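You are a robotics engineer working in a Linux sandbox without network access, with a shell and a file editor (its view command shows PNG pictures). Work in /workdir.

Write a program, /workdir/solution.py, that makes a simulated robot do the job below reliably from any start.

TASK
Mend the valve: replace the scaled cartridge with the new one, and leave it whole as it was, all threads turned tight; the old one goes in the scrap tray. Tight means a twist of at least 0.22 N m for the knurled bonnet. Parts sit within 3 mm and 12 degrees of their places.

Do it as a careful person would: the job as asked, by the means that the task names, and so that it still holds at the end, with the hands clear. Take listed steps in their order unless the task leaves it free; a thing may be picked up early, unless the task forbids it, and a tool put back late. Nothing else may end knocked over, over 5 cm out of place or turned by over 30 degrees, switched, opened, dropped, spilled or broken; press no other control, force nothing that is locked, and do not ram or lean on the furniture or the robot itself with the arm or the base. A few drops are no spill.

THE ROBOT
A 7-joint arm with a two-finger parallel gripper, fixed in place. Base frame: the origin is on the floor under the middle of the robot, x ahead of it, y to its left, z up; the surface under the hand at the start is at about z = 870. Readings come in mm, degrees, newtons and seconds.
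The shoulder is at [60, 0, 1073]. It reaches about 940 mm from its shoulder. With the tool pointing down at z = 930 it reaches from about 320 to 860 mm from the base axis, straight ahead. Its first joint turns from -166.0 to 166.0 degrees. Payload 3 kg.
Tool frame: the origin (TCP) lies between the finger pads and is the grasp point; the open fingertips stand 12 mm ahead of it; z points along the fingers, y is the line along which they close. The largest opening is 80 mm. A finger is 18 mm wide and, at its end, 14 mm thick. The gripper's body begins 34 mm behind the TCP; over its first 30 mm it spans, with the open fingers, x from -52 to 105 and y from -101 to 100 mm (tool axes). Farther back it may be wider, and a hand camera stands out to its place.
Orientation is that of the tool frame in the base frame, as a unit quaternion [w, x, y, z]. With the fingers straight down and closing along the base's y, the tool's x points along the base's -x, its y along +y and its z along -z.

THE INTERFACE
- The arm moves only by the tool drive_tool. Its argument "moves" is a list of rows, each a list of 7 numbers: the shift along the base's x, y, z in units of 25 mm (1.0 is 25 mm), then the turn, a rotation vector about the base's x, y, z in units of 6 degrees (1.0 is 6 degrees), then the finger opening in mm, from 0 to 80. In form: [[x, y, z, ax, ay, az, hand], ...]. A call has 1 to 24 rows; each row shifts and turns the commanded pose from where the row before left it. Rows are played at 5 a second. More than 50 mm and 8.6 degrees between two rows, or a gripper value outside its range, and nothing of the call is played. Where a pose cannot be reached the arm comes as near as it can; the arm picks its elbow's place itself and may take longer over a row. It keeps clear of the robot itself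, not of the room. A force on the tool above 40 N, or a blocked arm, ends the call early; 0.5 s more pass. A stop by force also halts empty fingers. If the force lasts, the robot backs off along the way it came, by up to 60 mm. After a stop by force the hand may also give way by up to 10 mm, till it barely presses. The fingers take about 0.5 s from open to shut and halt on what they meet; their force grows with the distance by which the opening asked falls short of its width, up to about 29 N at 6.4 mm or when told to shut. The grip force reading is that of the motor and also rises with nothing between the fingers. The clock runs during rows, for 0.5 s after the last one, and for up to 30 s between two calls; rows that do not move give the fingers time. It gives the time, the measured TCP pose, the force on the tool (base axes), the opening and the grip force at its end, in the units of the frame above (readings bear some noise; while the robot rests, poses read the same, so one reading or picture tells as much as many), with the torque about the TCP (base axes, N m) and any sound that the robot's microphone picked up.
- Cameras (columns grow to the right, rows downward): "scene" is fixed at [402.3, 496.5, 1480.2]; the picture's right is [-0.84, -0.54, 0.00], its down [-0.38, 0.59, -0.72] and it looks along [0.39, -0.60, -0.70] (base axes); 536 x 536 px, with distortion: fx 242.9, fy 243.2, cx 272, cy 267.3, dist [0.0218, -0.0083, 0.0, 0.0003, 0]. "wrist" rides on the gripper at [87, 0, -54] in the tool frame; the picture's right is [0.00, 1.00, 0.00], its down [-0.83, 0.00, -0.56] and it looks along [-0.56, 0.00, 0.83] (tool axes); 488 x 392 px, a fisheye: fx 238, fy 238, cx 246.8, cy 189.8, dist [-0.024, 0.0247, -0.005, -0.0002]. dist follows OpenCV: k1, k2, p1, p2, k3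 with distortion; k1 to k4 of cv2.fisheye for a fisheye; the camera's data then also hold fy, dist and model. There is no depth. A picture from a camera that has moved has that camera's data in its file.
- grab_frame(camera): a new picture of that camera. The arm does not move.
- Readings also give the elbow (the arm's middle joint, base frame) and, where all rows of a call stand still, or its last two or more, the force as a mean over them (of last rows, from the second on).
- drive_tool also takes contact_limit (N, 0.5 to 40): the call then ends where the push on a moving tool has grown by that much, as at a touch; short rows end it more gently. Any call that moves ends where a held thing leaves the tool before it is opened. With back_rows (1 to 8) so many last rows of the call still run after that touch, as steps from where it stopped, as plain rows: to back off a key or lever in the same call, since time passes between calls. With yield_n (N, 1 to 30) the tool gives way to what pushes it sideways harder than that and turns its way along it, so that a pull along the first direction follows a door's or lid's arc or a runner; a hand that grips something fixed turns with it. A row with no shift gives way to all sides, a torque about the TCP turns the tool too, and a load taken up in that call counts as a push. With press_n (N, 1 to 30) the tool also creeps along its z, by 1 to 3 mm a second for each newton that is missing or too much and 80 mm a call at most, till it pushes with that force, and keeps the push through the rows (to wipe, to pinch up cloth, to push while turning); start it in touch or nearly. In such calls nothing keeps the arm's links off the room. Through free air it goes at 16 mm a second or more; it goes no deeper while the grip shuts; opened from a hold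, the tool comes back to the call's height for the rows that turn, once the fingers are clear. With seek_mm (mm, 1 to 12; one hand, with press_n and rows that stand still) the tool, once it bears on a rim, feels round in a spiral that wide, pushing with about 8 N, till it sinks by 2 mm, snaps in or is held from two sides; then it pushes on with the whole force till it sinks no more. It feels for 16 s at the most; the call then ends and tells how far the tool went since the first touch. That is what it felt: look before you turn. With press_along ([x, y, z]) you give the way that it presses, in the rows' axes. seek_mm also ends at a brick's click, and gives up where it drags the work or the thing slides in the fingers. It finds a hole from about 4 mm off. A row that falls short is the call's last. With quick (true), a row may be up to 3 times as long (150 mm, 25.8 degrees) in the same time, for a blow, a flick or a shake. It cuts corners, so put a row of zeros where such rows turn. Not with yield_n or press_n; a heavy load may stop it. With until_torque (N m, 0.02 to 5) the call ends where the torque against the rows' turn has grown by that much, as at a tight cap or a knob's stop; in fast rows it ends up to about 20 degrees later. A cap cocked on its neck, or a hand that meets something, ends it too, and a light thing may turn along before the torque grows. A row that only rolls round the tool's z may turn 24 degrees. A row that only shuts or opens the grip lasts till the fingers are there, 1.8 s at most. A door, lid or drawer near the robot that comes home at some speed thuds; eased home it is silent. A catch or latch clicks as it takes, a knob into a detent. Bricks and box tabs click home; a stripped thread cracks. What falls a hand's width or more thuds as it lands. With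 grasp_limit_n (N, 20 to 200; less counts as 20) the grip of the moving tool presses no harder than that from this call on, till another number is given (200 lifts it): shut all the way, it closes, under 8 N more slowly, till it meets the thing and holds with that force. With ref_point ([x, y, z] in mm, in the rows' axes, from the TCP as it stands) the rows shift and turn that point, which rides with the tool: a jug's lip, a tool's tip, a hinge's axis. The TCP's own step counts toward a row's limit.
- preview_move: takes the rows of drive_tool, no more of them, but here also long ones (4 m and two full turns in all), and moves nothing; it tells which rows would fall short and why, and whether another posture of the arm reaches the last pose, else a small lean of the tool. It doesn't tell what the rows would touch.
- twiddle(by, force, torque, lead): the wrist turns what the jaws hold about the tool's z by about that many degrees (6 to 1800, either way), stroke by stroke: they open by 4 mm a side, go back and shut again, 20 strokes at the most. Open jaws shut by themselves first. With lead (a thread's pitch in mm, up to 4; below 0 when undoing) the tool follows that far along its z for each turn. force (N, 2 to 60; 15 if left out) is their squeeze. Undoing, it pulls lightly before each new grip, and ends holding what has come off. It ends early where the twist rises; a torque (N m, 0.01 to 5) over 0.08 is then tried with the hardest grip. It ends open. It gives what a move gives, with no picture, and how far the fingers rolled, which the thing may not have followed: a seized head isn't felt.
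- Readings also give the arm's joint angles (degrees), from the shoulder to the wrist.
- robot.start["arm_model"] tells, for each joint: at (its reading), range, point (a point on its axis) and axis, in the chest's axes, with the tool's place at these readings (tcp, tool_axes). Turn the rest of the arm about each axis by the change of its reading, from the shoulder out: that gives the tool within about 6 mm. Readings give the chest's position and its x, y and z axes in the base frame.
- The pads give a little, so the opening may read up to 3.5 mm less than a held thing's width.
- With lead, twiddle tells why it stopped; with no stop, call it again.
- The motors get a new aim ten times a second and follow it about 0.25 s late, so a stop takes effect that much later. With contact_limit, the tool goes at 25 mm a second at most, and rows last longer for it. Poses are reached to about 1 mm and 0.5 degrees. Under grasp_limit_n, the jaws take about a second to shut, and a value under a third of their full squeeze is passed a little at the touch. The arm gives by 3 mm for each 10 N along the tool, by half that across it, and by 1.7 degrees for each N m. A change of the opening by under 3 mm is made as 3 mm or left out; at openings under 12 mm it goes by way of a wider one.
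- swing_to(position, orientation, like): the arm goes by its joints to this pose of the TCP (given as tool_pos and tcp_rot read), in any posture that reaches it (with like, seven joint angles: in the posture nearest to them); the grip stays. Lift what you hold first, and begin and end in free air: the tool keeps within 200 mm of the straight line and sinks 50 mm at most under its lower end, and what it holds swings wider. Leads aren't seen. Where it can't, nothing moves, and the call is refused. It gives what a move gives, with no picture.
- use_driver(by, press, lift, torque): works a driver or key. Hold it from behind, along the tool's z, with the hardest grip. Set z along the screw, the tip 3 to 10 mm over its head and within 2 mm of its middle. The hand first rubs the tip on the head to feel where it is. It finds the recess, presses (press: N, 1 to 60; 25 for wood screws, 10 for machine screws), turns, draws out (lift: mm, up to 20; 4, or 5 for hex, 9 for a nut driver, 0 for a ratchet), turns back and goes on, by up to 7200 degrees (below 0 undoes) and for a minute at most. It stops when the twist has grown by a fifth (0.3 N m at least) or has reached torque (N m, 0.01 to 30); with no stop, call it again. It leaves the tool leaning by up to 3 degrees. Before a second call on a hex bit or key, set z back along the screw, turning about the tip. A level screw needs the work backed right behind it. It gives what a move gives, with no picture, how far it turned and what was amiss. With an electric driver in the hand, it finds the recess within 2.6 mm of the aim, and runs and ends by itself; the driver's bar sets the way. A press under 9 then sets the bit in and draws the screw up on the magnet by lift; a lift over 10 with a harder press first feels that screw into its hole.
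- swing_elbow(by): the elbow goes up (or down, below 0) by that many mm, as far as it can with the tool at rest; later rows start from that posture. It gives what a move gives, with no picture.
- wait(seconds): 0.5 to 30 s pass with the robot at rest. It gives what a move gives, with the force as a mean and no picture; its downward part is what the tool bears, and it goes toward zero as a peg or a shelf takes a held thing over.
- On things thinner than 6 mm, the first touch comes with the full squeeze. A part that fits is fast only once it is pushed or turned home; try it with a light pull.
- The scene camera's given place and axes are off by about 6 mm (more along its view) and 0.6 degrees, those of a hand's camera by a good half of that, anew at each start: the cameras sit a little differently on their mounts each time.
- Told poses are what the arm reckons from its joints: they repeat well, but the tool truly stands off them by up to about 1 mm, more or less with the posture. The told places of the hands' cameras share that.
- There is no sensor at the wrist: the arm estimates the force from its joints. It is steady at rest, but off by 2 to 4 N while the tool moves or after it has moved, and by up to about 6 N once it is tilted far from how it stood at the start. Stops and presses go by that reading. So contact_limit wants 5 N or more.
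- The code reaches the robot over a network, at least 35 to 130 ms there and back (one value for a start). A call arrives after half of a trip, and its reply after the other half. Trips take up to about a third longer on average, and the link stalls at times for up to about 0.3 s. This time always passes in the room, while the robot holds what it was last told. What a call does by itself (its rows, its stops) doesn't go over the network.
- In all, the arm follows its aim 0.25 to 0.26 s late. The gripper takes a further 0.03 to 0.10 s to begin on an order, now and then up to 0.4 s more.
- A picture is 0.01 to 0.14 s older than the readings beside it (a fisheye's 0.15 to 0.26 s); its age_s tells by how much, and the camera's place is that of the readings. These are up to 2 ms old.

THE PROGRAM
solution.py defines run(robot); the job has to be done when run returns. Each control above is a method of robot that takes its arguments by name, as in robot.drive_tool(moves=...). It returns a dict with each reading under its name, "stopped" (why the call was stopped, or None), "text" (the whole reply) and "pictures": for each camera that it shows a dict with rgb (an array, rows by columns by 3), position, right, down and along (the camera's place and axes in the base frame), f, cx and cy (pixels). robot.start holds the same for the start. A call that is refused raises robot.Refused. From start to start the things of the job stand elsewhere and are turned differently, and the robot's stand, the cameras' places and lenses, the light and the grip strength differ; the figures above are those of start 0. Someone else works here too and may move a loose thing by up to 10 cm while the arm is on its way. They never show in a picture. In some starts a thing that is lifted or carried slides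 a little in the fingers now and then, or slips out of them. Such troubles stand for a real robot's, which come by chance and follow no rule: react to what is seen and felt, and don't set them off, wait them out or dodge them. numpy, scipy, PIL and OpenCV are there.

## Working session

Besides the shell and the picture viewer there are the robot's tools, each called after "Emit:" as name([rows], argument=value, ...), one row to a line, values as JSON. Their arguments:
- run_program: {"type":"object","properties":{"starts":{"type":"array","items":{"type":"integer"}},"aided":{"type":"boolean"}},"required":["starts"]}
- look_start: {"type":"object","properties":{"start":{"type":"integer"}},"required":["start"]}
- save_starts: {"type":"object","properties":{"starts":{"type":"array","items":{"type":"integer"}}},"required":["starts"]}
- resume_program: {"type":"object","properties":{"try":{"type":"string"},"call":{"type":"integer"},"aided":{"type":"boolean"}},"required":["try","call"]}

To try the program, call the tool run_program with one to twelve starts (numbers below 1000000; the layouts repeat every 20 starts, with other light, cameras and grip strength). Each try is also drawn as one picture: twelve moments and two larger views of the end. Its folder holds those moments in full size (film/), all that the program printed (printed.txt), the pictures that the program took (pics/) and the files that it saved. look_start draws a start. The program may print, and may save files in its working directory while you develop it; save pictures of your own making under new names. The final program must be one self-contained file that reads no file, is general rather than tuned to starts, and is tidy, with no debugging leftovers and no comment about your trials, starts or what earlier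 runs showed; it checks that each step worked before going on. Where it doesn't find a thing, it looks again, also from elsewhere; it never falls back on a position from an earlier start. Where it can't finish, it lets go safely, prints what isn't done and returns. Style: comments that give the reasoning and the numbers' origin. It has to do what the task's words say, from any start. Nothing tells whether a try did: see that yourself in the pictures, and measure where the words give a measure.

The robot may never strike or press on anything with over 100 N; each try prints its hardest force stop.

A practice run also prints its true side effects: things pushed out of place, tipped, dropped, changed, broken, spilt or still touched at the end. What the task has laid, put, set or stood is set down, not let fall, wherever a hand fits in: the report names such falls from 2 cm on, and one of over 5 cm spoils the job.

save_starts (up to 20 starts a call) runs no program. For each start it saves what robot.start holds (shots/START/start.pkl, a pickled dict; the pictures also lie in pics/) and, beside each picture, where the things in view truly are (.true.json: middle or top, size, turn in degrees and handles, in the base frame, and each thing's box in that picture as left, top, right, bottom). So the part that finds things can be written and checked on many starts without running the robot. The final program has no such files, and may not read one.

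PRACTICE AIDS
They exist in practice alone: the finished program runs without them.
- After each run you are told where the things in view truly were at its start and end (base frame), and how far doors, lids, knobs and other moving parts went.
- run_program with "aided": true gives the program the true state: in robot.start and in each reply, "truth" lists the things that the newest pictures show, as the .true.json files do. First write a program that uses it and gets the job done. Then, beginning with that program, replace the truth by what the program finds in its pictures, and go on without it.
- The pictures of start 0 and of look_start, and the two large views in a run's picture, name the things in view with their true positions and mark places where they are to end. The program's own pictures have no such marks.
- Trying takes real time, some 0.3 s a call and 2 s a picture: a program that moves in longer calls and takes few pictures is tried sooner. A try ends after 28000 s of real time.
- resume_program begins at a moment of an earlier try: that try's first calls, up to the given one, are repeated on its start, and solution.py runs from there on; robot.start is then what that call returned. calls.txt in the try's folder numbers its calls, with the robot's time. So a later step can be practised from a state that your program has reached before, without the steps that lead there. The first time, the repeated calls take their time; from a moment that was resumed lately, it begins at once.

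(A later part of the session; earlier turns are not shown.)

```bash
cd /workdir && ls && cat mk.sh && cat sm.sh && ./sm.sh 051_start15 | head -100
```

```text
__pycache__
a.png
aided.py
b.png
body.py
cand.py
exp1.py
fallen.pkl
final_v1.py
final_v2.py
final_v3.py
final_v4.py
final_v5.py
g0.pkl
g1.pkl
g1.py
g2.py
g3.py
geo.py
handv.py
jobs.pkl
lg.sh
lib.py
m_scene0.png
m_scene1.png
m_wrist0.png
m_wrist1.png
mc_new.pkl
mc_old.pkl
mk.sh
mont.py
mounts.pkl
o0.txt
o1.txt
pics
rec.py
rl.sh
runs
shots
sm.sh
solution.py
src
src_v1
src_v2
src_v3
src_v4
src_v5
src_v6
src_v7
start0
t1.py
t10.py
t11.py
t12.py
t13.py
t14.py
t15.py
t16.py
t17.py
t18.py
t19.py
t2.py
t20.py
t21.py
t22.py
t23.py
t24.py
t25.py
t26.py
t27.py
t28.py
t29.py
t3.py
t30.py
t31.py
t32.py
t33.py
t34.py
t35.py
t36.py
t37.py
t4.py
t40.py
t41.py
t42.out
t42.py
t43.py
t44.py
t45.py
t46.py
t47.py
t48.py
t49.py
t5.py
t6.py
t7.py
t8.py
t9.py
tab.py
trayitems.pkl
#!/bin/sh
# mk.sh [final | drop keys...]
cd /workdir
if [ "$1" = final ]; then cat src/a_vision.py src/b_arm.py src/c_job.py > solution.py; else cat src/a_vision.py src/b_arm.py src/c_job.py src/z_dev.py > solution.py; echo "DROPS = '$*'.split()" >> solution.py; fi
python3 -c "import solution"
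#!/bin/sh
# sm.sh run : short summary of a dev log
grep -v "fit find" runs/$1/log.txt | grep -E '^(>>|<<|!!|DROP)' | grep -E 'DROP|!!|<< locate|<< handiest|<< way_to_room [0-9]|>> set_down|>> (scrap|fit_new|put_on|take_off)' | sed 's/, /,/g' | cut -c1-${2:-110}
>> take_off_bonnet
>> set_down <[693.5,147.2,889.0] yaw -90.0 lean 180.0>
>> scrap_old_cartridge
<< locate <[469.7,420.1,869.7] yaw 0.0 lean 0.0> 
<< handiest Grasp<[606.1,275.6,997.5] yaw -90.2 lean 180.0> h 90 
!! scrap_old_cartridge the part slipped out of the fingers
>> scrap_old_cartridge
<< locate <[470.1,419.4,869.5] yaw 0.0 lean 0.0> 
<< locate <[574.5,395.4,891.5] yaw 115.9 lean 90.0> 
<< handiest Grasp<[565.3,414.3,907.0] yaw -64.1 lean 180.0> h 116 
>> set_down <[574.9,412.2,907.5] yaw -105.0 lean 180.0>
<< locate <[574.5,391.9,891.5] yaw 73.8 lean 90.0> 
>> fit_new_cartridge
<< locate <[469.8,419.9,869.2] yaw 0.0 lean 0.0> 
<< handiest Grasp<[469.8,419.9,924.7] yaw 176.0 lean 180.0> h -4 
```

```bash
cd /workdir && cat src/c_job.py
```

```text
# --------------------------------------------------------------------- job

LOOK_HEIGHT = BENCH + 190   # the fingertips clear even a cartridge stuck on the rim
TALL = BENCH + 258          # just over the lamp, the tallest thing in reach
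# Tool places and headings from which the camera takes in the whole work area.
SURVEYS = (((520, 120), 0), ((500, 330), 20), ((500, -120), -10), ((560, 220), 90), ((440, 100), 0))
SURVEY_HEIGHT = BENCH + 350
OVERVIEWS = ((-40, -130), (-40, 190), (-40, 0))     # tool places, from the valve
STEM_GRIP = 55.5        # TCP over a cartridge's foot: the fingertips 1.5 mm over its shoulder
BONNET_GRIP = 19.0      # TCP over the bonnet's foot: the fingertips stay off the valve's body
BONNET_WIDTH = 2 * BONNET.radius
BONNET_OPENING = 66.0
# Tilted further at a part on the bench, the camera or the wrist would touch it.
LEAST_TILT, MOST_TILT = -33, 42
TILTS = (0, 10, -10, 18, -18, 26, -26, LEAST_TILT, MOST_TILT)
ROOMY = 250             # a hand pose that is more awkward than this is a tight fit
CLEARANCE = 14.0        # under a carried part, which may slide down in the jaws by 10 mm
STROKE = 215.0          # of the wrist, well inside its range
DRAG = 0.35             # the valve stands loose on the bench, and spins at about this twist
PRESS = 4.5             # aimed this much lower, the hand bears on a thing with some 12 N
# 0.22 N m is asked for; half as much again covers the reading's error.
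TIGHT = 0.33
NUDGE = 2.0             # once seated, the twist grows by 0.1 N m over this angle
SNUG = 10.0             # so the bonnet is tight about this far past the thread's whole turns
# Offsets (x, y and turn) at which a part is offered to the valve until it goes on.
# The first comes twice, as each try measures the grip anew; the others span the aim's error.
OFFERS = ((0, 0, 0), (0, 0, 0), (1.3, 0, 0), (-1.3, 0, 0), (0, 1.3, 0), (0, -1.3, 0), (0, 0, 5), (0, 0, -5))
ATTEMPTS = 8            # at each step of the job: a part may slip several times over
LONGEST_ROLL = 44.0     # fingertips that start 6 mm behind a lying part's crest run off it after this

# `doubt` ranks a grasp against others, in the unit of Job.awkwardness.
Grasp = namedtuple("Grasp", "tool opening width doubt", defaults=[0])
Held = namedtuple("Held", "part grip")      # `grip`: the part's pose in the tool frame


def footings(grip):
    """The ways to put down a part held so: the hand's tilt, the lean at which
    the part comes to rest (0 or 90), and by how much it has yet to settle."""
    for tilt in range(MOST_TILT, LEAST_TILT, -6):
        lean = (hand((0, 0, 0), 0, tilt) @ grip).lean
        for rest in (0, 90):
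            if abs(lean - rest) <= SETTLES:
                yield tilt, rest, abs(lean - rest)


def suits_tray(grip):
    """Whether a cartridge held so can be put into the tray: upright, or lying if it is held
    by its ends or by the very fingertips. Across a lying one, the jaws are wider than the tray."""
    return abs(grip.axes[1, 2]) > 0.8 or grip.at[2] > 14 or any(rest == 0 for _, rest, _ in footings(grip))


def stem_grasps(pose, turns=range(0, 360, 90)):
    """Ways to take an upright cartridge by its stem; by default, by the flats."""
    for tilt in (0, 10, -10, 18, -18, 26, -26):
        # Tilted, a corner of each fingertip dips by half the finger's width.
        dip = FINGER_WIDTH / 2 * np.sin(np.radians(abs(tilt)))
        for turn in turns:
            yield Grasp(hand(pose @ (0, 0, STEM_GRIP + dip), pose.yaw + turn, tilt), 30, STEM_WIDTH)


def loose_grasps(part, pose):
    """Ways to take a part in any pose, where it does not matter how it is keyed:
    across its body, by its stem if it stands, or by its ends if it lies."""
    if pose.lean < 8 and part is not BONNET:
        yield from stem_grasps(pose.shifted(z=1.5), range(0, 360, 15))
    along, width = bearing(pose.axes[:, 2]), 2 * part.radius
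    if abs(pose.lean - 90) > 82:
        holds = [(heading, part.hold, width, 0) for heading in range(0, 360, 15)]
    else:
        holds = [(along + turn, part.hold, width, 0) for turn in (0, 180)]
        # Fingertips that stay 3 mm over the tray's rim still reach to within 12 degrees
        # of the widest of a cartridge that lies in there, which friction makes up for.
        x, y, z = middle(part, pose)
        if TRAY_RIM - 2 < z < TRAY_RIM + 15:
            yield from (Grasp(hand((x, y, TRAY_RIM + 15), along + turn), width + 16, width, 30) for turn in (0, 180))
    if abs(pose.lean - 90) < 10:
        holds += [(along + turn, part.length / 2, part.length, 0) for turn in (90, 270)]
        # Jaws that come askew turn a lying cartridge into line as they shut.
        holds += [(along + turn + skew, part.hold - 8, width, skew)
                  for turn in (0, 180) for skew in (-30, -15, 15, 30) if part is not BONNET]
    for heading, height, width, skew in holds:
        span = (width + FINGER_WIDTH * np.sin(np.radians(abs(skew)))) / np.cos(np.radians(skew))
        # The fingertips reach up to 15 mm below the TCP.
        for lift in (19, 23):
            at = pose @ (0, 0, height)
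            at[2] = max(at[2], hull(part, pose)[:, 2].min() + lift)
            for tilt in TILTS:
                for play in (16, 9):
                    doubt = abs(skew) + (lift - 19) / 2 + 2 * (16 - play)
                    yield Grasp(hand(at, heading, tilt), span + play, width, doubt)


class Job:
    def __init__(self, robot):
        self.robot = robot
        self.arm = Arm(robot)
        self.mount = Pose()     # where the camera truly sits, in its told frame
        self.valve = None       # as last seen
        self.axis = None        # the valve's pose for turning the bonnet
        self.valve_top = CARTRIDGE_SEAT + STEM_TOP
        self.tray = None
        self.clutter = None
        self.overviews = []     # (tool place, view) of the untouched bench
        self.seen = {}          # part -> its last known pose off the valve
        self.held = None
        self.hindered = []      # tool poses that the fingers could not sink to
        self.unscrewed = 0.0    # the bonnet's angle from its seat
        self.parked_yaw = 0.0   # of the bonnet on the bench; on its seat it had the valve's
        self.scrapped = False   # whether the old cartridge has been set down in the tray

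    # ---- getting about

    def obstacles(self, but=None):
        """The known things as upright columns: rows of x, y, radius and top."""
        x, y, top = (self.valve @ VALVE_COLUMNS[:, [0, 1, 3]]).T
        columns = [np.c_[x, y, VALVE_COLUMNS[:, 2], top], (*self.valve.at[:2], 26, self.valve_top)]
        if self.tray:
            columns.append(np.insert(tray_rim(self.tray, 2), 2, 3, axis=1))
        for part, pose in self.seen.items():
            if part is not but:
                columns.append((*middle(part, pose)[:2], part.radius + 10 * (pose.lean > 45),
                                hull(part, pose)[:, 2].max()))
        return np.vstack(columns)

    def awkwardness(self, tool, opening, but=None, load=np.zeros((0, 3))):
        """A cost for a tool pose; infinite if the hand, or the points of its
        load, do not fit in there. Its unit is one degree of tilt."""
        points = tool @ hand_points(opening)
        if points[:, 2].min() < BENCH + 1.5 or strain(tool) > SWING:
            return np.inf
        x, y, radius, top = self.obstacles(but).T
        both = np.vstack([points, load])
        beside = np.hypot(both[:, :1] - x, both[:, 1:2] - y) - radius
        gaps = np.maximum(beside, both[:, 2:] - top).min(0)
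        # Poses are good to about 2 mm. A tighter fit is a last resort, and never
        # one with the tray's thin rim.
        if np.any(gaps < np.where(radius > 10, -3, 2.5)):
            return np.inf
        squeeze = max(0, 15 - gaps.min()) + 100 * (5.5 - gaps.min()) * (gaps.min() < 2.5)
        # Clutter is of unknown height: the lower the hand is over it, the worse.
        # Only the fingers may go as low as the stone samples' 16 mm.
        over = points[self.clutter.under(points)]
        if np.any((over[:, 2] < BENCH + 20) & (np.linalg.norm(over - tool.at, axis=1) > 70)):
            return np.inf
        risk = 15 * len(over) / len(points) + BENCH + 70 - over[:, 2].min(initial=BENCH + 70)
        risk += 200 * np.sum(self.clutter.under(points, tall=True))
        stretch = max(0, apart(tool @ (0, 0, -210), (0, 0)) - 790)      # of the arm, out to its wrist
        return (180 - tool.lean) + squeeze + risk + stretch + strain(tool) / 30

    def best_reachable(self, options, what):
        """From (cost, tool poses, option), the cheapest option at which the arm
        can come down to all those poses."""
        for cost, tools, option in sorted(options, key=lambda one: one[0])[:100]:
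            if np.isfinite(cost) and all(self.arm.reaches(tool.at_height(LOOK_HEIGHT), tool) for tool in tools):
                return option
        raise NoRoom(f"there is no room for the hand to {what}")

    def clear_height(self, tool):
        """The TCP's height at which the hand may pass a tool pose. A part is
        carried no higher than need be, so that it cannot fall far."""
        points = tool @ hand_points(self.arm.reading["grip_width"])
        over_tall = tool.at[2] + TALL - points[self.clutter.under(points, tall=True), 2].min(initial=np.inf)
        if not self.held:
            return max(tool.at[2], LOOK_HEIGHT, over_tall)
        points = np.vstack([points, hull(self.held.part, tool @ self.held.grip)])
        x, y, radius, top = self.obstacles().T
        near = np.hypot(points[:, :1] - x, points[:, 1:2] - y) < radius + 20
        # The tray may have been moved anywhere, and the cloth is 60 mm high.
        ground = np.maximum(np.max(near * top, 1), np.where(self.clutter.under(points), BENCH + 60, TRAY_RIM))
        return max(tool.at[2] + np.max(ground + CLEARANCE - points[:, 2]), over_tall)

    def travel(self, tool):
        """Go to a tool pose by a way that clears everything on the bench."""
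        step = 25 if self.held else 45
        way = between(self.arm.pose, tool, 0.8 * step, 7.5)
        # Go up one step early and down one late, and never dip in between.
        heights = ndimage.maximum_filter1d([self.clear_height(pose) for pose in way], 3)
        heights = np.minimum(np.maximum.accumulate(heights), np.maximum.accumulate(heights[::-1])[::-1])
        way = [pose.at_height(height) for pose, height in zip(way, heights)]
        if abs(heights[0] - self.arm.pose.at[2]) > 3:
            self.arm.goto(way[0], step=step)
        self.arm.goto(*way[1:], step=step)
        if abs(heights[-1] - tool.at[2]) > 3:
            self.arm.goto(tool, step=step)

    # ---- looking

    def picture(self):
        return self.robot.grab_frame(camera="wrist")["pictures"]["wrist"]

    def look(self):
        view = View(self.picture(), self.mount)
        for finger in finger_points(self.arm.reading["grip_width"]):
            view.hide(self.arm.pose @ finger)
        return view

    def look_at(self, place, headings=range(0, 360, 15)):
        """A view from almost straight above a place, at the handiest heading."""
        tools = [hand(within_reach(place, LOOK_HEIGHT), heading) @ Pose((-40, 0, 0)) for heading in headings]
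        now = heading_of(self.arm.pose)
        self.travel(min(tools, key=lambda tool: self.awkwardness(tool, 0) + abs(heading_of(tool) - now) / 30))
        return self.look()

    def go_high(self, place, heading=0):
        """Go to where the camera has a wide view."""
        if self.arm.pose.at[2] < SURVEY_HEIGHT - 30:
            self.arm.goto(self.arm.pose.at_height(SURVEY_HEIGHT - 30))
        self.arm.goto(hand(within_reach(place, SURVEY_HEIGHT), heading))

    def survey_for(self, finder, name):
        """Look for something from one place after another."""
        for place, heading in SURVEYS:
            self.go_high(place, heading)
            found = finder(self.look())
            if found:
                return found
        raise Mishap(f"the {name} was not found")

    def get_bearings(self):
        """Find the valve, find on it how the camera sits on its mount, and note
        how the bench looks before anything is touched."""
        self.valve = self.survey_for(find_valve, "valve")
        places = self.valve.at[:2] + np.array(OVERVIEWS)
        wide, close = [], []
        for place in places:
            self.go_high(place)
            wide.append(self.picture())
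        for turn in (-45, 35, 115):
            tool = hand(self.valve.at_height(LOOK_HEIGHT).at, easy_heading(self.valve.at) + turn)
            self.arm.goto(tool.at_height(self.arm.pose.at[2]), tool)
            close.append(self.picture())
        found = calibrate(wide[-1:] + close, self.valve)
        if found.support < 0.45:
            raise Mishap("the valve does not show clearly")
        self.valve = self.axis = found.pose
        self.mount = found.correction
        views = [View(picture, self.mount) for picture in wide]
        self.overviews = list(zip(places, views))
        self.clutter = Clutter(views[-1], self.valve.at)
        self.tray = find_tray(views[1]) or self.survey_for(find_tray, "tray")
        for place in islice(leads(NEW, views, views, self.valve.at), 1):
            self.seen[NEW] = Pose(place).at_height(BENCH)

    def look_at_valve(self):
        """Measure the valve afresh, from across its pipes; returns the view."""
        for _ in range(3):
            before = self.valve
            view = self.look_at(before.at, (before.yaw - 90, before.yaw + 90))
            self.valve = find_valve(view) or self.survey_for(find_valve, "valve")
            # The jaws drag the loose valve to where it is believed to be, so
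            # following each look's error would make it creep.
            if apart(self.valve.at, self.axis.at) > 4:
                self.axis = self.valve
            if apart(self.valve.at, before.at) < 10 and apart(self.arm.pose.at, self.valve.at) < 60:
                return view
        raise Mishap("the valve does not show clearly")

    def look_at_tray(self):
        """Measure the tray afresh, from across it; returns how far it has moved."""
        first = self.tray
        for _ in range(3):
            before = self.tray
            view = self.look_at(before.at, (before.yaw - 90, before.yaw + 90))
            self.tray = find_tray(view) or self.survey_for(find_tray, "tray")
            if apart(self.tray.at, before.at) < 25:
                return apart(self.tray.at, first.at)
        raise Mishap("the tray does not show clearly")

    def in_tray(self, part, pose):
        x, y, _ = self.tray.inverse() @ middle(part, pose)
        return abs(x) < TRAY_SIZE[0] / 2 - 12 and abs(y) < TRAY_SIZE[1] / 2 - 12

    def examine(self, part, place):
        """The pose of a part that rests near a place in any way, or None."""
        if self.clutter.under(place[None], tall=True):
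            return None     # the fingers would strike what stands there
< truncated lines 279-519 >
... 500))
                options.append((cost - merit, tools, tool))
        self.set_down(self.best_reachable(options, f"put the {part.name} down"))

    def stand_up(self, part):
        """Find a loose part, and stand it on the bench if it is not; returns its pose.

        The hand turns it by a quarter at a time: it is taken with the camera's
        side low and put down with that side high.
        """
        for _ in range(6):
            pose = self.locate(part)
            if pose.lean < 1 and pose.at[2] < BENCH + 3:
                return Pose(pose.at)
            pose = self.roll_out(part, pose)

            def left_to_turn(grasp):
                return 3 * min((rest + unsettled for _, rest, unsettled in footings(grasp.tool.inverse() @ pose)),
                               default=np.inf)

            self.pick(part, pose, self.handiest(part, loose_grasps(part, pose), left_to_turn))
            self.park()
        raise Mishap(f"the {part.name} could not be stood up")

    def bring_over_valve(self, yaw):
        """Carry the held part over the valve, turned by `yaw` from it, and measure
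        both in one picture, so that the camera's and the arm's errors drop out."""
        for _ in range(3):
            self.travel(self.tool_for(self.valve.at_height(self.valve_top + CLEARANCE) @ Pose(axes=spin(z=yaw))))
            view = self.look()
            self.check_grip(view)
            view.hide(hull(self.held.part, self.held_pose()))
            found = fit(VALVE, self.valve, [view], (1, 1, 0, 0, 0, 0.2))
            if found.support > 0.35:
                self.valve = found.pose
                return
            self.look_at_valve()
        raise Mishap("the valve does not show clearly")

    def feed(self, goal, entry, slack):
        """Lower the held part on to the valve until it is within `slack` of `goal`.

        `entry` is the height at which its foot could first touch. If it is
        held up on the way, it is lifted and offered again.
        """
        for x, y, turn in OFFERS:
            target = goal.shifted(x, y) @ Pose(axes=spin(z=turn))
            self.arm.settle(self.tool_for(target.at_height(entry + 4)), self.held.grip.at)
            self.arm.feel_down(self.tool_for(target).at[2] - 7)
            if self.held_pose().at[2] < goal.at[2] + slack:
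                return
            self.arm.rise(entry + 4 - self.held_pose().at[2], rest=1)
            self.check_grip(self.look())
        raise Mishap(f"the {self.held.part.name} does not go on to the valve")

    # ---- the bonnet's thread

    def bonnet_pose(self):
        return self.axis.at_height(BONNET_SEAT + PITCH * np.clip(self.unscrewed, 0, THREAD) / 360)

    def take_bonnet_on_valve(self, heading):
        pose = self.bonnet_pose()
        grasp = Grasp(hand(pose @ (0, 0, BONNET_GRIP), heading), BONNET_OPENING, BONNET_WIDTH)
        self.arm.open(grasp.opening)
        self.travel(grasp.tool.at_height(LOOK_HEIGHT))
        self.close_on(BONNET, pose, grasp)
        self.held = None    # it is gripped, but the valve still bears it

    def regrip(self, heading):
        """Take the bonnet anew at a heading, at the height its thread has brought it to."""
        self.arm.open(BONNET_OPENING)
        self.arm.roll(heading - heading_of(self.arm.pose))
        self.arm.rise(self.bonnet_pose().at[2] + BONNET_GRIP - self.arm.pose.at[2])
        self.arm.grip(BONNET_WIDTH)

    def across_pipes(self):
        """The handier of the two headings at which the camera sees both pipes."""
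        easy = easy_heading(self.valve.at)
        return easy + wrap(2 * (self.valve.yaw + 90 - easy)) / 2

    def loosen(self):
        """Break the gripped bonnet free, and see that the valve stays behind."""
        for press in (PRESS, 2 * PRESS, 3 * PRESS):
            # The twist is gone after some 15 degrees; a little more without
            # pressing shows whether it is.
            self.arm.rise(-press)
            self.arm.roll(24, step=2)
            self.arm.rise(press)
            self.arm.roll(12, step=4, rest=1)
            valve = find_valve(self.look())
            if not valve:
                raise Mishap("the valve does not show clearly")
            spun = wrap(valve.yaw - self.valve.yaw)
            if spun < 6:
                self.unscrewed = 36 - spun
                return
            self.arm.roll(-spun, step=4)
        raise Mishap("the valve turns along with the bonnet")

    def pull_off(self):
        """Try the gripped bonnet with a pull. It weighs 1.5 N and the valve over 13 N."""
        unloaded = self.arm.load()
        self.arm.rise(5.5, step=2)
        if self.arm.load() < unloaded - 6:
            self.arm.rise(-5.5, step=2)
            return False
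        self.held = Held(BONNET, Pose((0, 0, BONNET_GRIP), DOWN))
        return True

    def unscrew(self):
        """Turn the bonnet off, stroke by stroke; ends holding it."""
        self.take_bonnet_on_valve(self.across_pipes() - 36)
        if self.unscrewed < 30:
            self.loosen()
        # A bonnet that is let go at the thread's end catches there: it can be
        # pulled off, but turning it further drags the valve round. So the pull
        # comes first, and the last stroke runs well past that end.
        at_end = self.unscrewed >= THREAD
        for _ in range(14):
            if at_end and self.pull_off():
                return
            self.regrip(easy_heading(self.valve.at) - STROKE / 2)
            left = max(THREAD + 105 - self.unscrewed, 120)
            stroke = left / np.ceil(left / STROKE)
            if stroke == left:
                self.arm.rise(1.5)
            turned = self.arm.roll(stroke, until_torque=DRAG)
            self.unscrewed += turned
            at_end = stroke == left or turned < stroke - 10
        raise Mishap("the bonnet does not come off")

    def start_thread(self):
        """Fetch the bonnet and set it on its thread; ends with the open jaws round it."""
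        pose = self.stand_up(BONNET) @ Pose(axes=spin(z=self.parked_yaw))
        self.pick(BONNET, pose, self.handiest(BONNET, loose_grasps(BONNET, pose)))
        yaw = self.held_pose().yaw + self.across_pipes() - heading_of(self.arm.pose) - self.valve.yaw
        self.unscrewed = THREAD
        self.bring_over_valve(yaw)
        # The thread takes wherever the bonnet is let go. From this angle, it ends turned as it was.
        if strain(self.tool_for(self.valve @ Pose(axes=spin(z=SNUG)))) < SWING:
            yaw = SNUG
        # The thread's first turn holds it up 3 mm, until the jaws let go; the neck's rim would by 9.
        self.feed(self.valve.at_height(self.bonnet_pose().at[2] + 3) @ Pose(axes=spin(z=yaw)), self.valve_top, 3.5)
        self.arm.open(BONNET_OPENING)
        self.held = None
        self.arm.settle(hand(self.bonnet_pose() @ (0, 0, BONNET_GRIP), heading_of(self.arm.pose)))

    def tighten(self):
        """One stroke of small steps, until the twist rises; ends open.
        Returns the twist that the jaws were last putting on the bonnet."""
        self.arm.rise(-PRESS)
        twists = []
        while len(twists) * NUDGE < STROKE:
            self.arm.play([(0, 0, -PITCH * NUDGE / 360, 0, 0, -NUDGE)])
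            self.unscrewed = max(self.unscrewed - NUDGE, 0)
            twists.append(self.arm.reading["moment"][2])
            # The wrist's own friction, 0.15 N m at the most, is in the reading.
            idle = min(np.median(twists[:-6]), 0.15) if len(twists) > 12 else 0.15
            if len(twists) >= 3 and np.mean(twists[-3:]) - idle > TIGHT:
                break
        # The reading's error changes with each move but holds at rest, so
        # its fall as the jaws open is the true twist.
        self.arm.open(BONNET_OPENING)
        return twists[-1] - self.arm.reading["moment"][2]

    def screw_down(self):
        """Run the bonnet down its thread and tighten it; returns the twist."""
        first = easy_heading(self.valve.at) + STROKE / 2
        # Fast strokes stop 70 degrees short of the seat: met at speed, it
        # would spin the valve. For the same reason they end at any drag.
        drags = 0
        while self.unscrewed > 75 and drags < 2:
            self.regrip(first)
            left = self.unscrewed - 70
            stroke = left / np.ceil(left / STROKE)
            self.arm.rise(-PITCH * stroke / 360)
            turned = -self.arm.roll(-stroke, until_torque=DRAG)
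            self.unscrewed -= turned
            drags = drags + 1 if turned < min(stroke - 10, 40) else 0
        for _ in range(9):
            self.regrip(first)
            twist = self.tighten()
            if twist > TIGHT:
                self.retreat()
                return twist
        raise Mishap("the bonnet does not get tight")

    # ---- the steps of the job; each can be begun again after a mishap

    def take_off_bonnet(self):
        view = self.look_at_valve()
        if height_on_valve(view, self.valve, BONNET, BONNET_SEAT) is None:
            self.stand_up(BONNET)
        else:
            self.unscrew()
            in_hand = self.valve.yaw + self.unscrewed - heading_of(self.arm.pose)
            self.park()
            self.parked_yaw = in_hand + heading_of(self.arm.pose)
        if not cartridge_in(self.look_at_valve(), self.valve):
            raise Mishap("the bonnet is still on")

    def is_home(self, part, view):
        """Whether this cartridge is in the valve, and all the way down."""
        if cartridge_in(view, self.valve) is not part:
            return False
        height = height_on_valve(view, self.valve, part, CARTRIDGE_SEAT)
        return height is not None and abs(height) < 4

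    def lay_in_tray(self):
        for _ in range(3):
            options = [(cost, [tool], tool) for cost, tool, _ in self.placings(self.tray.at)]
            tool = self.best_reachable(options, "reach into the tray")
            self.travel(tool.shifted(z=TRAY_RIM + CLEARANCE - TRAY_FLOOR))
            view = self.look()
            view.hide(hull(OLD, self.held_pose()))
            if tray_is_at(view, self.tray) or self.look_at_tray() < 8:
                return self.set_down(tool)
        raise Mishap("the tray does not stay in its place")

    def scrap_old_cartridge(self):
        if NEW in self.seen:    # the way to the tray leads past it
            self.locate(NEW)
        self.look_at_tray()
        if self.is_home(OLD, self.look_at_valve()):
            pose = self.valve.at_height(CARTRIDGE_SEAT)
            self.valve_top = NECK_TOP
            grasp = self.handiest(OLD, stem_grasps(pose), lambda g: abs(heading_of(g.tool) - self.across_pipes()) / 10)
            self.arm.open(grasp.opening)
            self.travel(grasp.tool.at_height(LOOK_HEIGHT))
            self.close_on(OLD, pose, grasp)
            self.arm.rise(NECK_TOP + CLEARANCE - CARTRIDGE_SEAT)
        else:
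            pose = self.locate(OLD)
            # If it only fell into the tray, it has yet to be set down properly.
            if self.scrapped and self.in_tray(OLD, pose):
                return
            pose = self.roll_out(OLD, pose)

            def detour(grasp):
                """With a grasp that does not suit the tray, it has to be put down and taken anew."""
                return 0 if suits_tray(grasp.tool.inverse() @ pose) else 200

            self.pick(OLD, pose, self.handiest(OLD, loose_grasps(OLD, pose), detour))
        self.lay_in_tray()
        self.scrapped = True
        self.look_at_tray()
        if not self.in_tray(OLD, self.locate(OLD)):
            raise Mishap("the old cartridge is not in the tray")

    def fit_new_cartridge(self):
        view = self.look_at_valve()
        if cartridge_in(view, self.valve) is OLD:
            raise Mishap("the old cartridge is still in the valve")
        if not self.is_home(NEW, view):
            pose = self.stand_up(NEW)
            keyed = find_key(self.look_at(pose.at), pose)
            if not keyed:
                raise Mishap("the new cartridge's mark does not show")

            def at_valve(grasp):
                return self.awkwardness(self.valve.at_height(LOOK_HEIGHT) @ keyed.inverse() @ grasp.tool, 30)

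            self.pick(NEW, keyed, self.handiest(NEW, stem_grasps(keyed), at_valve))
            self.bring_over_valve(0)
            # If the lug missed the slot, it would stay over 20 mm too high.
            self.feed(self.valve.at_height(CARTRIDGE_SEAT), NECK_TOP, 11)
            self.let_go()
            if not self.is_home(NEW, self.look_at_valve()):
                raise Mishap("the new cartridge is not home")
        self.valve_top = CARTRIDGE_SEAT + STEM_TOP

    def put_on_bonnet(self):
        if height_on_valve(self.look_at_valve(), self.valve, BONNET, BONNET_SEAT) is None:
            self.start_thread()
        else:
            self.take_bonnet_on_valve(self.across_pipes())
        twist = self.screw_down()
        height = height_on_valve(self.look_at_valve(), self.valve, BONNET, BONNET_SEAT)
        if height is None or height > 2:
            raise Mishap("the bonnet is not down")
        print(f"The bonnet is tight, at {twist:.2f} N m.")

    def recover(self):
        """Put down what the hand holds, and take the hand clear."""
        for left in reversed(range(4)):
            with suppress(Mishap, self.robot.Refused):
                if self.held and self.arm.gripped:
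                    if left:
                        return self.park()
                    self.arm.feel_down(BENCH + 20, step=3)      # whatever lies below must do
                self.arm.open(min(self.arm.reading["grip_width"] + 14, 80))
                return self.retreat()

    def attempt(self, step):
        """Do a step, beginning it again after each mishap. False if it never works."""
        for _ in range(ATTEMPTS):
            try:
                step()
                return True
            except (Mishap, self.robot.Refused) as mishap:
                print(f"Trouble: {mishap}.")
                self.recover()
        return False


def run(robot):
    job = Job(robot)
    undone = {job.get_bearings: "find the valve and the tray",
              job.take_off_bonnet: "take the bonnet off",
              job.scrap_old_cartridge: "set the old cartridge down in the tray",
              job.fit_new_cartridge: "fit the new cartridge",
              job.put_on_bonnet: "screw the bonnet on tight"}
    # An old cartridge that fell where the other parts keep the hand from it
    # does not hold up the repair: it gets another turn once they are gone.
    for step in [*undone, job.scrap_old_cartridge]:
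        if step in undone and job.attempt(step):
            del undone[step]
        elif step != job.scrap_old_cartridge:
            break
    with suppress(Mishap, robot.Refused):
        job.go_high(job.arm.pose.at)    # leave the hand well clear
    print("Not done: " + "; ".join(undone.values()) + "." if undone else "The valve is mended.")
```

```bash
cd /workdir && sed -n 275,525p src/c_job.py
```

```text
    def examine(self, part, place):
        """The pose of a part that rests near a place in any way, or None."""
        if self.clutter.under(place[None], tall=True):
            return None     # the fingers would strike what stands there
        # As the hand turns over the place, the camera circles it. This high up,
        # the gripper's body passes over the tallest things on the bench.
        views = []
        for turn in (-126, -42, 42, 126):
            self.travel(hand(within_reach(place, LOOK_HEIGHT + 35), easy_heading(place) + turn))
            views.append(self.look())
        # The valve's neck has much the outline of a part: only what is on it counts.
        pose = find_fallen(views, part, place, NECK_TOP if apart(place, self.valve.at) < 40 else BENCH + 8)
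        return pose and at_rest(part, pose, TRAY_FLOOR if self.in_tray(part, pose) else BENCH)

    def sightings(self, part):
        """Try to find a loose part: where it was last, then wherever the bench
        has changed. Yields a pose or None for each try."""
        last = self.seen.pop(part, None)
        if last:
            place = middle(part, last)
            yield find_standing(self.look_at(place), part, place) if last.lean < 1 else self.examine(part, place)
        views = []
        for place, _ in self.overviews:
            self.go_high(place)
            views.append(self.look())
            for other, pose in self.seen.items():
                views[-1].hide(hull(other._replace(radius=other.radius + 4), pose))
        places = islice(leads(part, views, [view for _, view in self.overviews], self.valve.at), 4)
        # The valve has changed in any case, so it comes last.
        for place in sorted(places, key=lambda place: apart(place, self.valve.at) < 40):
            yield self.examine(part, place)

    def locate(self, part):
        for pose in filter(None, self.sightings(part)):
            self.seen[part] = pose
            return pose
        raise Mishap(f"the {part.name} was not found")

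    def check_grip(self, view):
        """Measure how the held part sits in the jaws: it may have slid or swung
        in the plane of the pads."""
        part, grip = self.held
        tool = self.arm.pose
        # The fingers hide a cartridge's top. Without its O-ring in the fit, that
        # would pass for the foot of one that has slid down.
        drums = [part.body, *(part.marks if part is BONNET else [O_RING])]
        fits = []
        for starts in (grid([0], [0, 4, 8], [0]), grid([-4, 0, 4], [0, 6], [-10, 0, 10])):
            fits += [fit(drums, tool @ Pose((x, 0, z), spin(y=tilt)) @ grip, [view],
                         (3, 0.5, 3, 0.5, 4, 0), tool, (6, 4, 2, 2)) for x, z, tilt in starts]
            # Of fits that are about as good, the one that swung least is the likeliest.
            found = max(fits, key=lambda one: one.support - 0.015 * ((tool @ grip).inverse() @ one.pose).lean)
            if found.support > 0.5:
                break
        if found.support > 0.4:
            self.held = Held(part, tool.inverse() @ found.pose)

    # ---- handling

    def handiest(self, part, grasps, further=lambda grasp: 0):
        """The best of some grasps; `further` adds the cost of what is to follow."""
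        def cost(grasp):
            failures = sum(apart(tool.at, grasp.tool.at) < 15 and abs(tool.axes[:, 1] @ grasp.tool.axes[:, 1]) > 0.95
                           for tool in self.hindered)
            return self.awkwardness(grasp.tool, grasp.opening, part) + further(grasp) + grasp.doubt + 150 * failures

        return self.best_reachable([(cost(grasp), [grasp.tool], grasp) for grasp in grasps], f"take the {part.name}")

    def close_on(self, part, pose, grasp):
        """From just over a part, sink round it and shut the jaws."""
        top = hull(part, pose)[:, 2].max()
        self.arm.settle(grasp.tool.at_height(top + 18))
        self.arm.feel_down(grasp.tool.at[2], step=4)
        if self.arm.pose.at[2] > grasp.tool.at[2] + 2.5:
            # If a finger has landed on something low, the upper 10 mm of a standing bonnet will do.
            if part is not BONNET or pose.lean > 8 or self.arm.pose.at[2] > top + 1:
                self.hindered.append(grasp.tool)
                raise Mishap(f"the fingers met something at the {part.name}")
            self.arm.rise(2, rest=1)
        self.arm.grip(grasp.width)
        # The jaws have turned the part square to them, and drawn it to their middle.
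        grip = self.arm.pose.inverse() @ pose
        axis = grip.axes[:, 2]
        square = unit(axis * ((0, 1, 0) if abs(axis[1]) > 0.8 else (1, 0, 1)))
        grip = Pose(axes=spin(*np.degrees(np.cross(axis, square)))) @ grip
        self.held = Held(part, grip.shifted(y=-(grip @ (0, 0, part.length / 2))[1]))

    def pick(self, part, pose, grasp):
        """Take a loose part, after a last look in case it was moved."""
        self.arm.open(grasp.opening)
        self.travel(grasp.tool.shifted(z=55))
        found = fit([part.body], pose, [self.look()], (3, 3, 0.5, 0, 0, 0), reaches=(7, 4, 2))
        if found.support < 0.3 or apart(found.pose.at, pose.at) > 3:
            raise Mishap(f"the {part.name} has moved")
        self.close_on(part, pose, grasp)
        del self.seen[part]
        self.arm.rise(8, rest=1)
        self.check_grip(self.look())

    def has_room(self, part, pose):
        return any(self.awkwardness(grasp.tool, grasp.opening, part) < ROOMY for grasp in loose_grasps(part, pose))

    def way_to_room(self, part, pose, way):
        """How far a lying part has to go one way until the hand has room for it,
        with up to 20 mm to spare. Infinite if something stops it before that."""
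        x, y, radius, _ = self.obstacles(part).T
        roomy = []
        for distance in range(10, 111, 10):
            there = pose.shifted(*distance * way)
            points = hull(part, there)
            # It may graze what it lay against. It may also run on by itself, so
            # the bench's edge has to be 60 mm further off.
            if len(roomy) == 3 or np.min(np.hypot(points[:, :1] - x, points[:, 1:2] - y) - radius) < -4 \
                    or self.clutter.floor[self.clutter.cells(points + 60 * way)].any():
                break
            if self.has_room(part, there):
                roomy.append(distance)
        return max(roomy, default=np.inf)

    def roll(self, part, pose):
        """Roll a lying part towards more room, under the tips of the shut fingers."""
        across = unit(np.cross(pose.axes[:, 2], (0, 0, 1)))
        options = []
        for way in (across, -across):
            distance = self.way_to_room(part, pose, way)
            stroke = way * min(distance, LONGEST_ROLL)
            touch = middle(part, pose) + (0, 0, part.radius - 1) - 6 * way
            for heading, tilt in grid(range(0, 360, 15), TILTS):
                # Tilted, the fingertips touch with their lower edge.
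                tool = hand(touch, heading, tilt) @ Pose((np.sign(tilt) * FINGER_WIDTH / 2, 0, -12))
                ends = [tool, tool.shifted(*stroke).shifted(z=-PRESS)]
                cost = 4 * distance + sum(self.awkwardness(end, 0, part) for end in ends)
                options.append((cost, ends, (tool, stroke)))
        tool, stroke = self.best_reachable(options, f"roll the {part.name}")
        self.arm.open(0)
        self.travel(tool.shifted(z=18))
        self.arm.settle(tool.shifted(z=10))
        self.arm.feel_down(tool.at[2] - 3)
        self.arm.rise(-PRESS)
        self.arm.play([(*stroke / 10, 0, 0, 0)] * 10, contact_limit=20)
        # It rolls half as far as the fingers go, but slides along once its lug is down.
        self.seen[part] = pose.shifted(*0.75 * stroke)
        self.retreat()

    def roll_out(self, part, pose):
        """Get a part that lies in a corner out to where the hand has room, as
        far as that can be done; returns its pose then."""
        for _ in range(6):
            # Not in the tray: that is light, and would be dragged along.
            if abs(pose.lean - 90) > 10 or self.in_tray(part, pose) or self.has_room(part, pose):
                break
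            try:
                self.roll(part, pose)
            except NoRoom:
                break
            pose = self.locate(part)
        return pose

    def held_pose(self):
        return self.arm.pose @ self.held.grip

    def tool_for(self, pose):
        """The tool pose that puts the held part at a pose."""
        return pose @ self.held.grip.inverse()

    def placings(self, at):
        """Ways to put the held part down at a place: the cost of each, the tool
        pose, and the lean at which the part comes to rest."""
        part, grip = self.held
        now = heading_of(self.arm.pose)
        for tilt, rest, unsettled in footings(grip):
            for heading in range(0, 360, 15):
                tool = hand((0, 0, 0), heading, tilt)
                points = hull(part, tool @ grip)
                shift = at - (*(tool @ grip @ (0, 0, part.length / 2))[:2], points[:, 2].min())
                tool = tool.shifted(*shift)
                cost = self.awkwardness(tool, self.arm.gripped + 12, part, points + shift)
                if np.isfinite(cost):
                    yield cost + 3 * unsettled + abs(heading_of(tool) - now) / 30, tool, rest

    def let_go(self):
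        # The jaws open further for a stem, so that they do not catch its corners.
        self.arm.open(self.arm.gripped + (12 if self.arm.gripped > 20 else 22))
        self.retreat()

    def retreat(self):
        """Take the open hand up and set it straight."""
        self.held = None
        height = max(self.arm.pose.at[2], LOOK_HEIGHT)
        with suppress(Mishap):      # while it is tilted, the arm may not reach that high
            self.arm.goto(self.arm.pose.at_height(height), step=25)
        straight = hand(self.arm.pose.at, heading_of(self.arm.pose))
        self.arm.goto(straight, straight.at_height(height))

    def set_down(self, tool):
        """Put the held part down and let go, unless it lands on something else."""
        try:
            self.travel(tool.shifted(z=18))
            self.arm.feel_down(tool.at[2] - 10, step=2)
            # It may have slid down in the jaws by 10 mm.
            if not -8 < self.arm.pose.at[2] - tool.at[2] < 13:
                raise Mishap(f"the {self.held.part.name} found no level footing")
        except Mishap:
            if self.arm.gripped:    # no slip, so something is in the way there
                self.clutter.mark(tool.at, 20)
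            raise
        part, pose = self.held.part, tool @ self.held.grip
        self.seen[part] = at_rest(part, pose, hull(part, pose)[:, 2].min())
        self.let_go()

    def bare_places(self):
        """Places on bare bench and their merit, the best first: with room all round,
        near the valve, out of the way to the tray and in easy reach."""
        places = self.clutter.places.reshape(-1, 3)
        # A part that is laid down may roll, so it stays further off the bench's edge.
        room = np.minimum(self.clutter.distances(self.clutter.map),
                          self.clutter.distances(self.clutter.floor) - 25).ravel()
        for x, y, radius, _ in self.obstacles(self.held.part):
            room = np.minimum(room, apart(places.T, (x, y)) - radius)
        to_valve, to_tray, reach = (apart(places.T, to) for to in (self.valve.at, self.tray.at, (0, 0)))
        merit = np.minimum(room, 80) - 0.2 * to_valve + 0.1 * np.minimum(to_tray, 350) - np.maximum(reach - 750, 0)
        merit[(room < 35) | (to_valve > 330) | (reach < 380) | (reach > 800)] = -np.inf
        while np.isfinite(merit.max()):
            place = places[np.argmax(merit)]
            yield place, merit.max()
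            merit[apart(places.T, place) < 35] = -np.inf

    def park(self):
        """Put the held part on bare bench: upright if the grip allows that, or
        else lying so that it can be stood up next."""
        part, grip = self.held
        options = []
        for place, merit in self.bare_places():
            if sum(cost < -merit for cost, _, _ in options) > 20:   # it could not beat these
                break
            for cost, tool, rest in self.placings(place):
                tools = [tool]
                if rest:
                    # The next grasp needs much room, also if the part rolls a little.
                    pose = tool @ grip
                    tools.append(hand(pose @ (0, 0, part.hold), bearing(pose.axes[:, 2]) + 180, LEAST_TILT)
                                 .at_height(BENCH + 23))
                    after = [self.awkwardness(tools[1] @ Pose((0, roll, 0)), 2 * part.radius + 16, part)
                             for roll in (-10, 10)]
                    cost += 500 + np.mean(np.minimum(after, 500))
                options.append((cost - merit, tools, tool))
        self.set_down(self.best_reachable(options, f"put the {part.name} down"))

    def stand_up(self, part):
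        """Find a loose part, and stand it on the bench if it is not; returns its pose.
```

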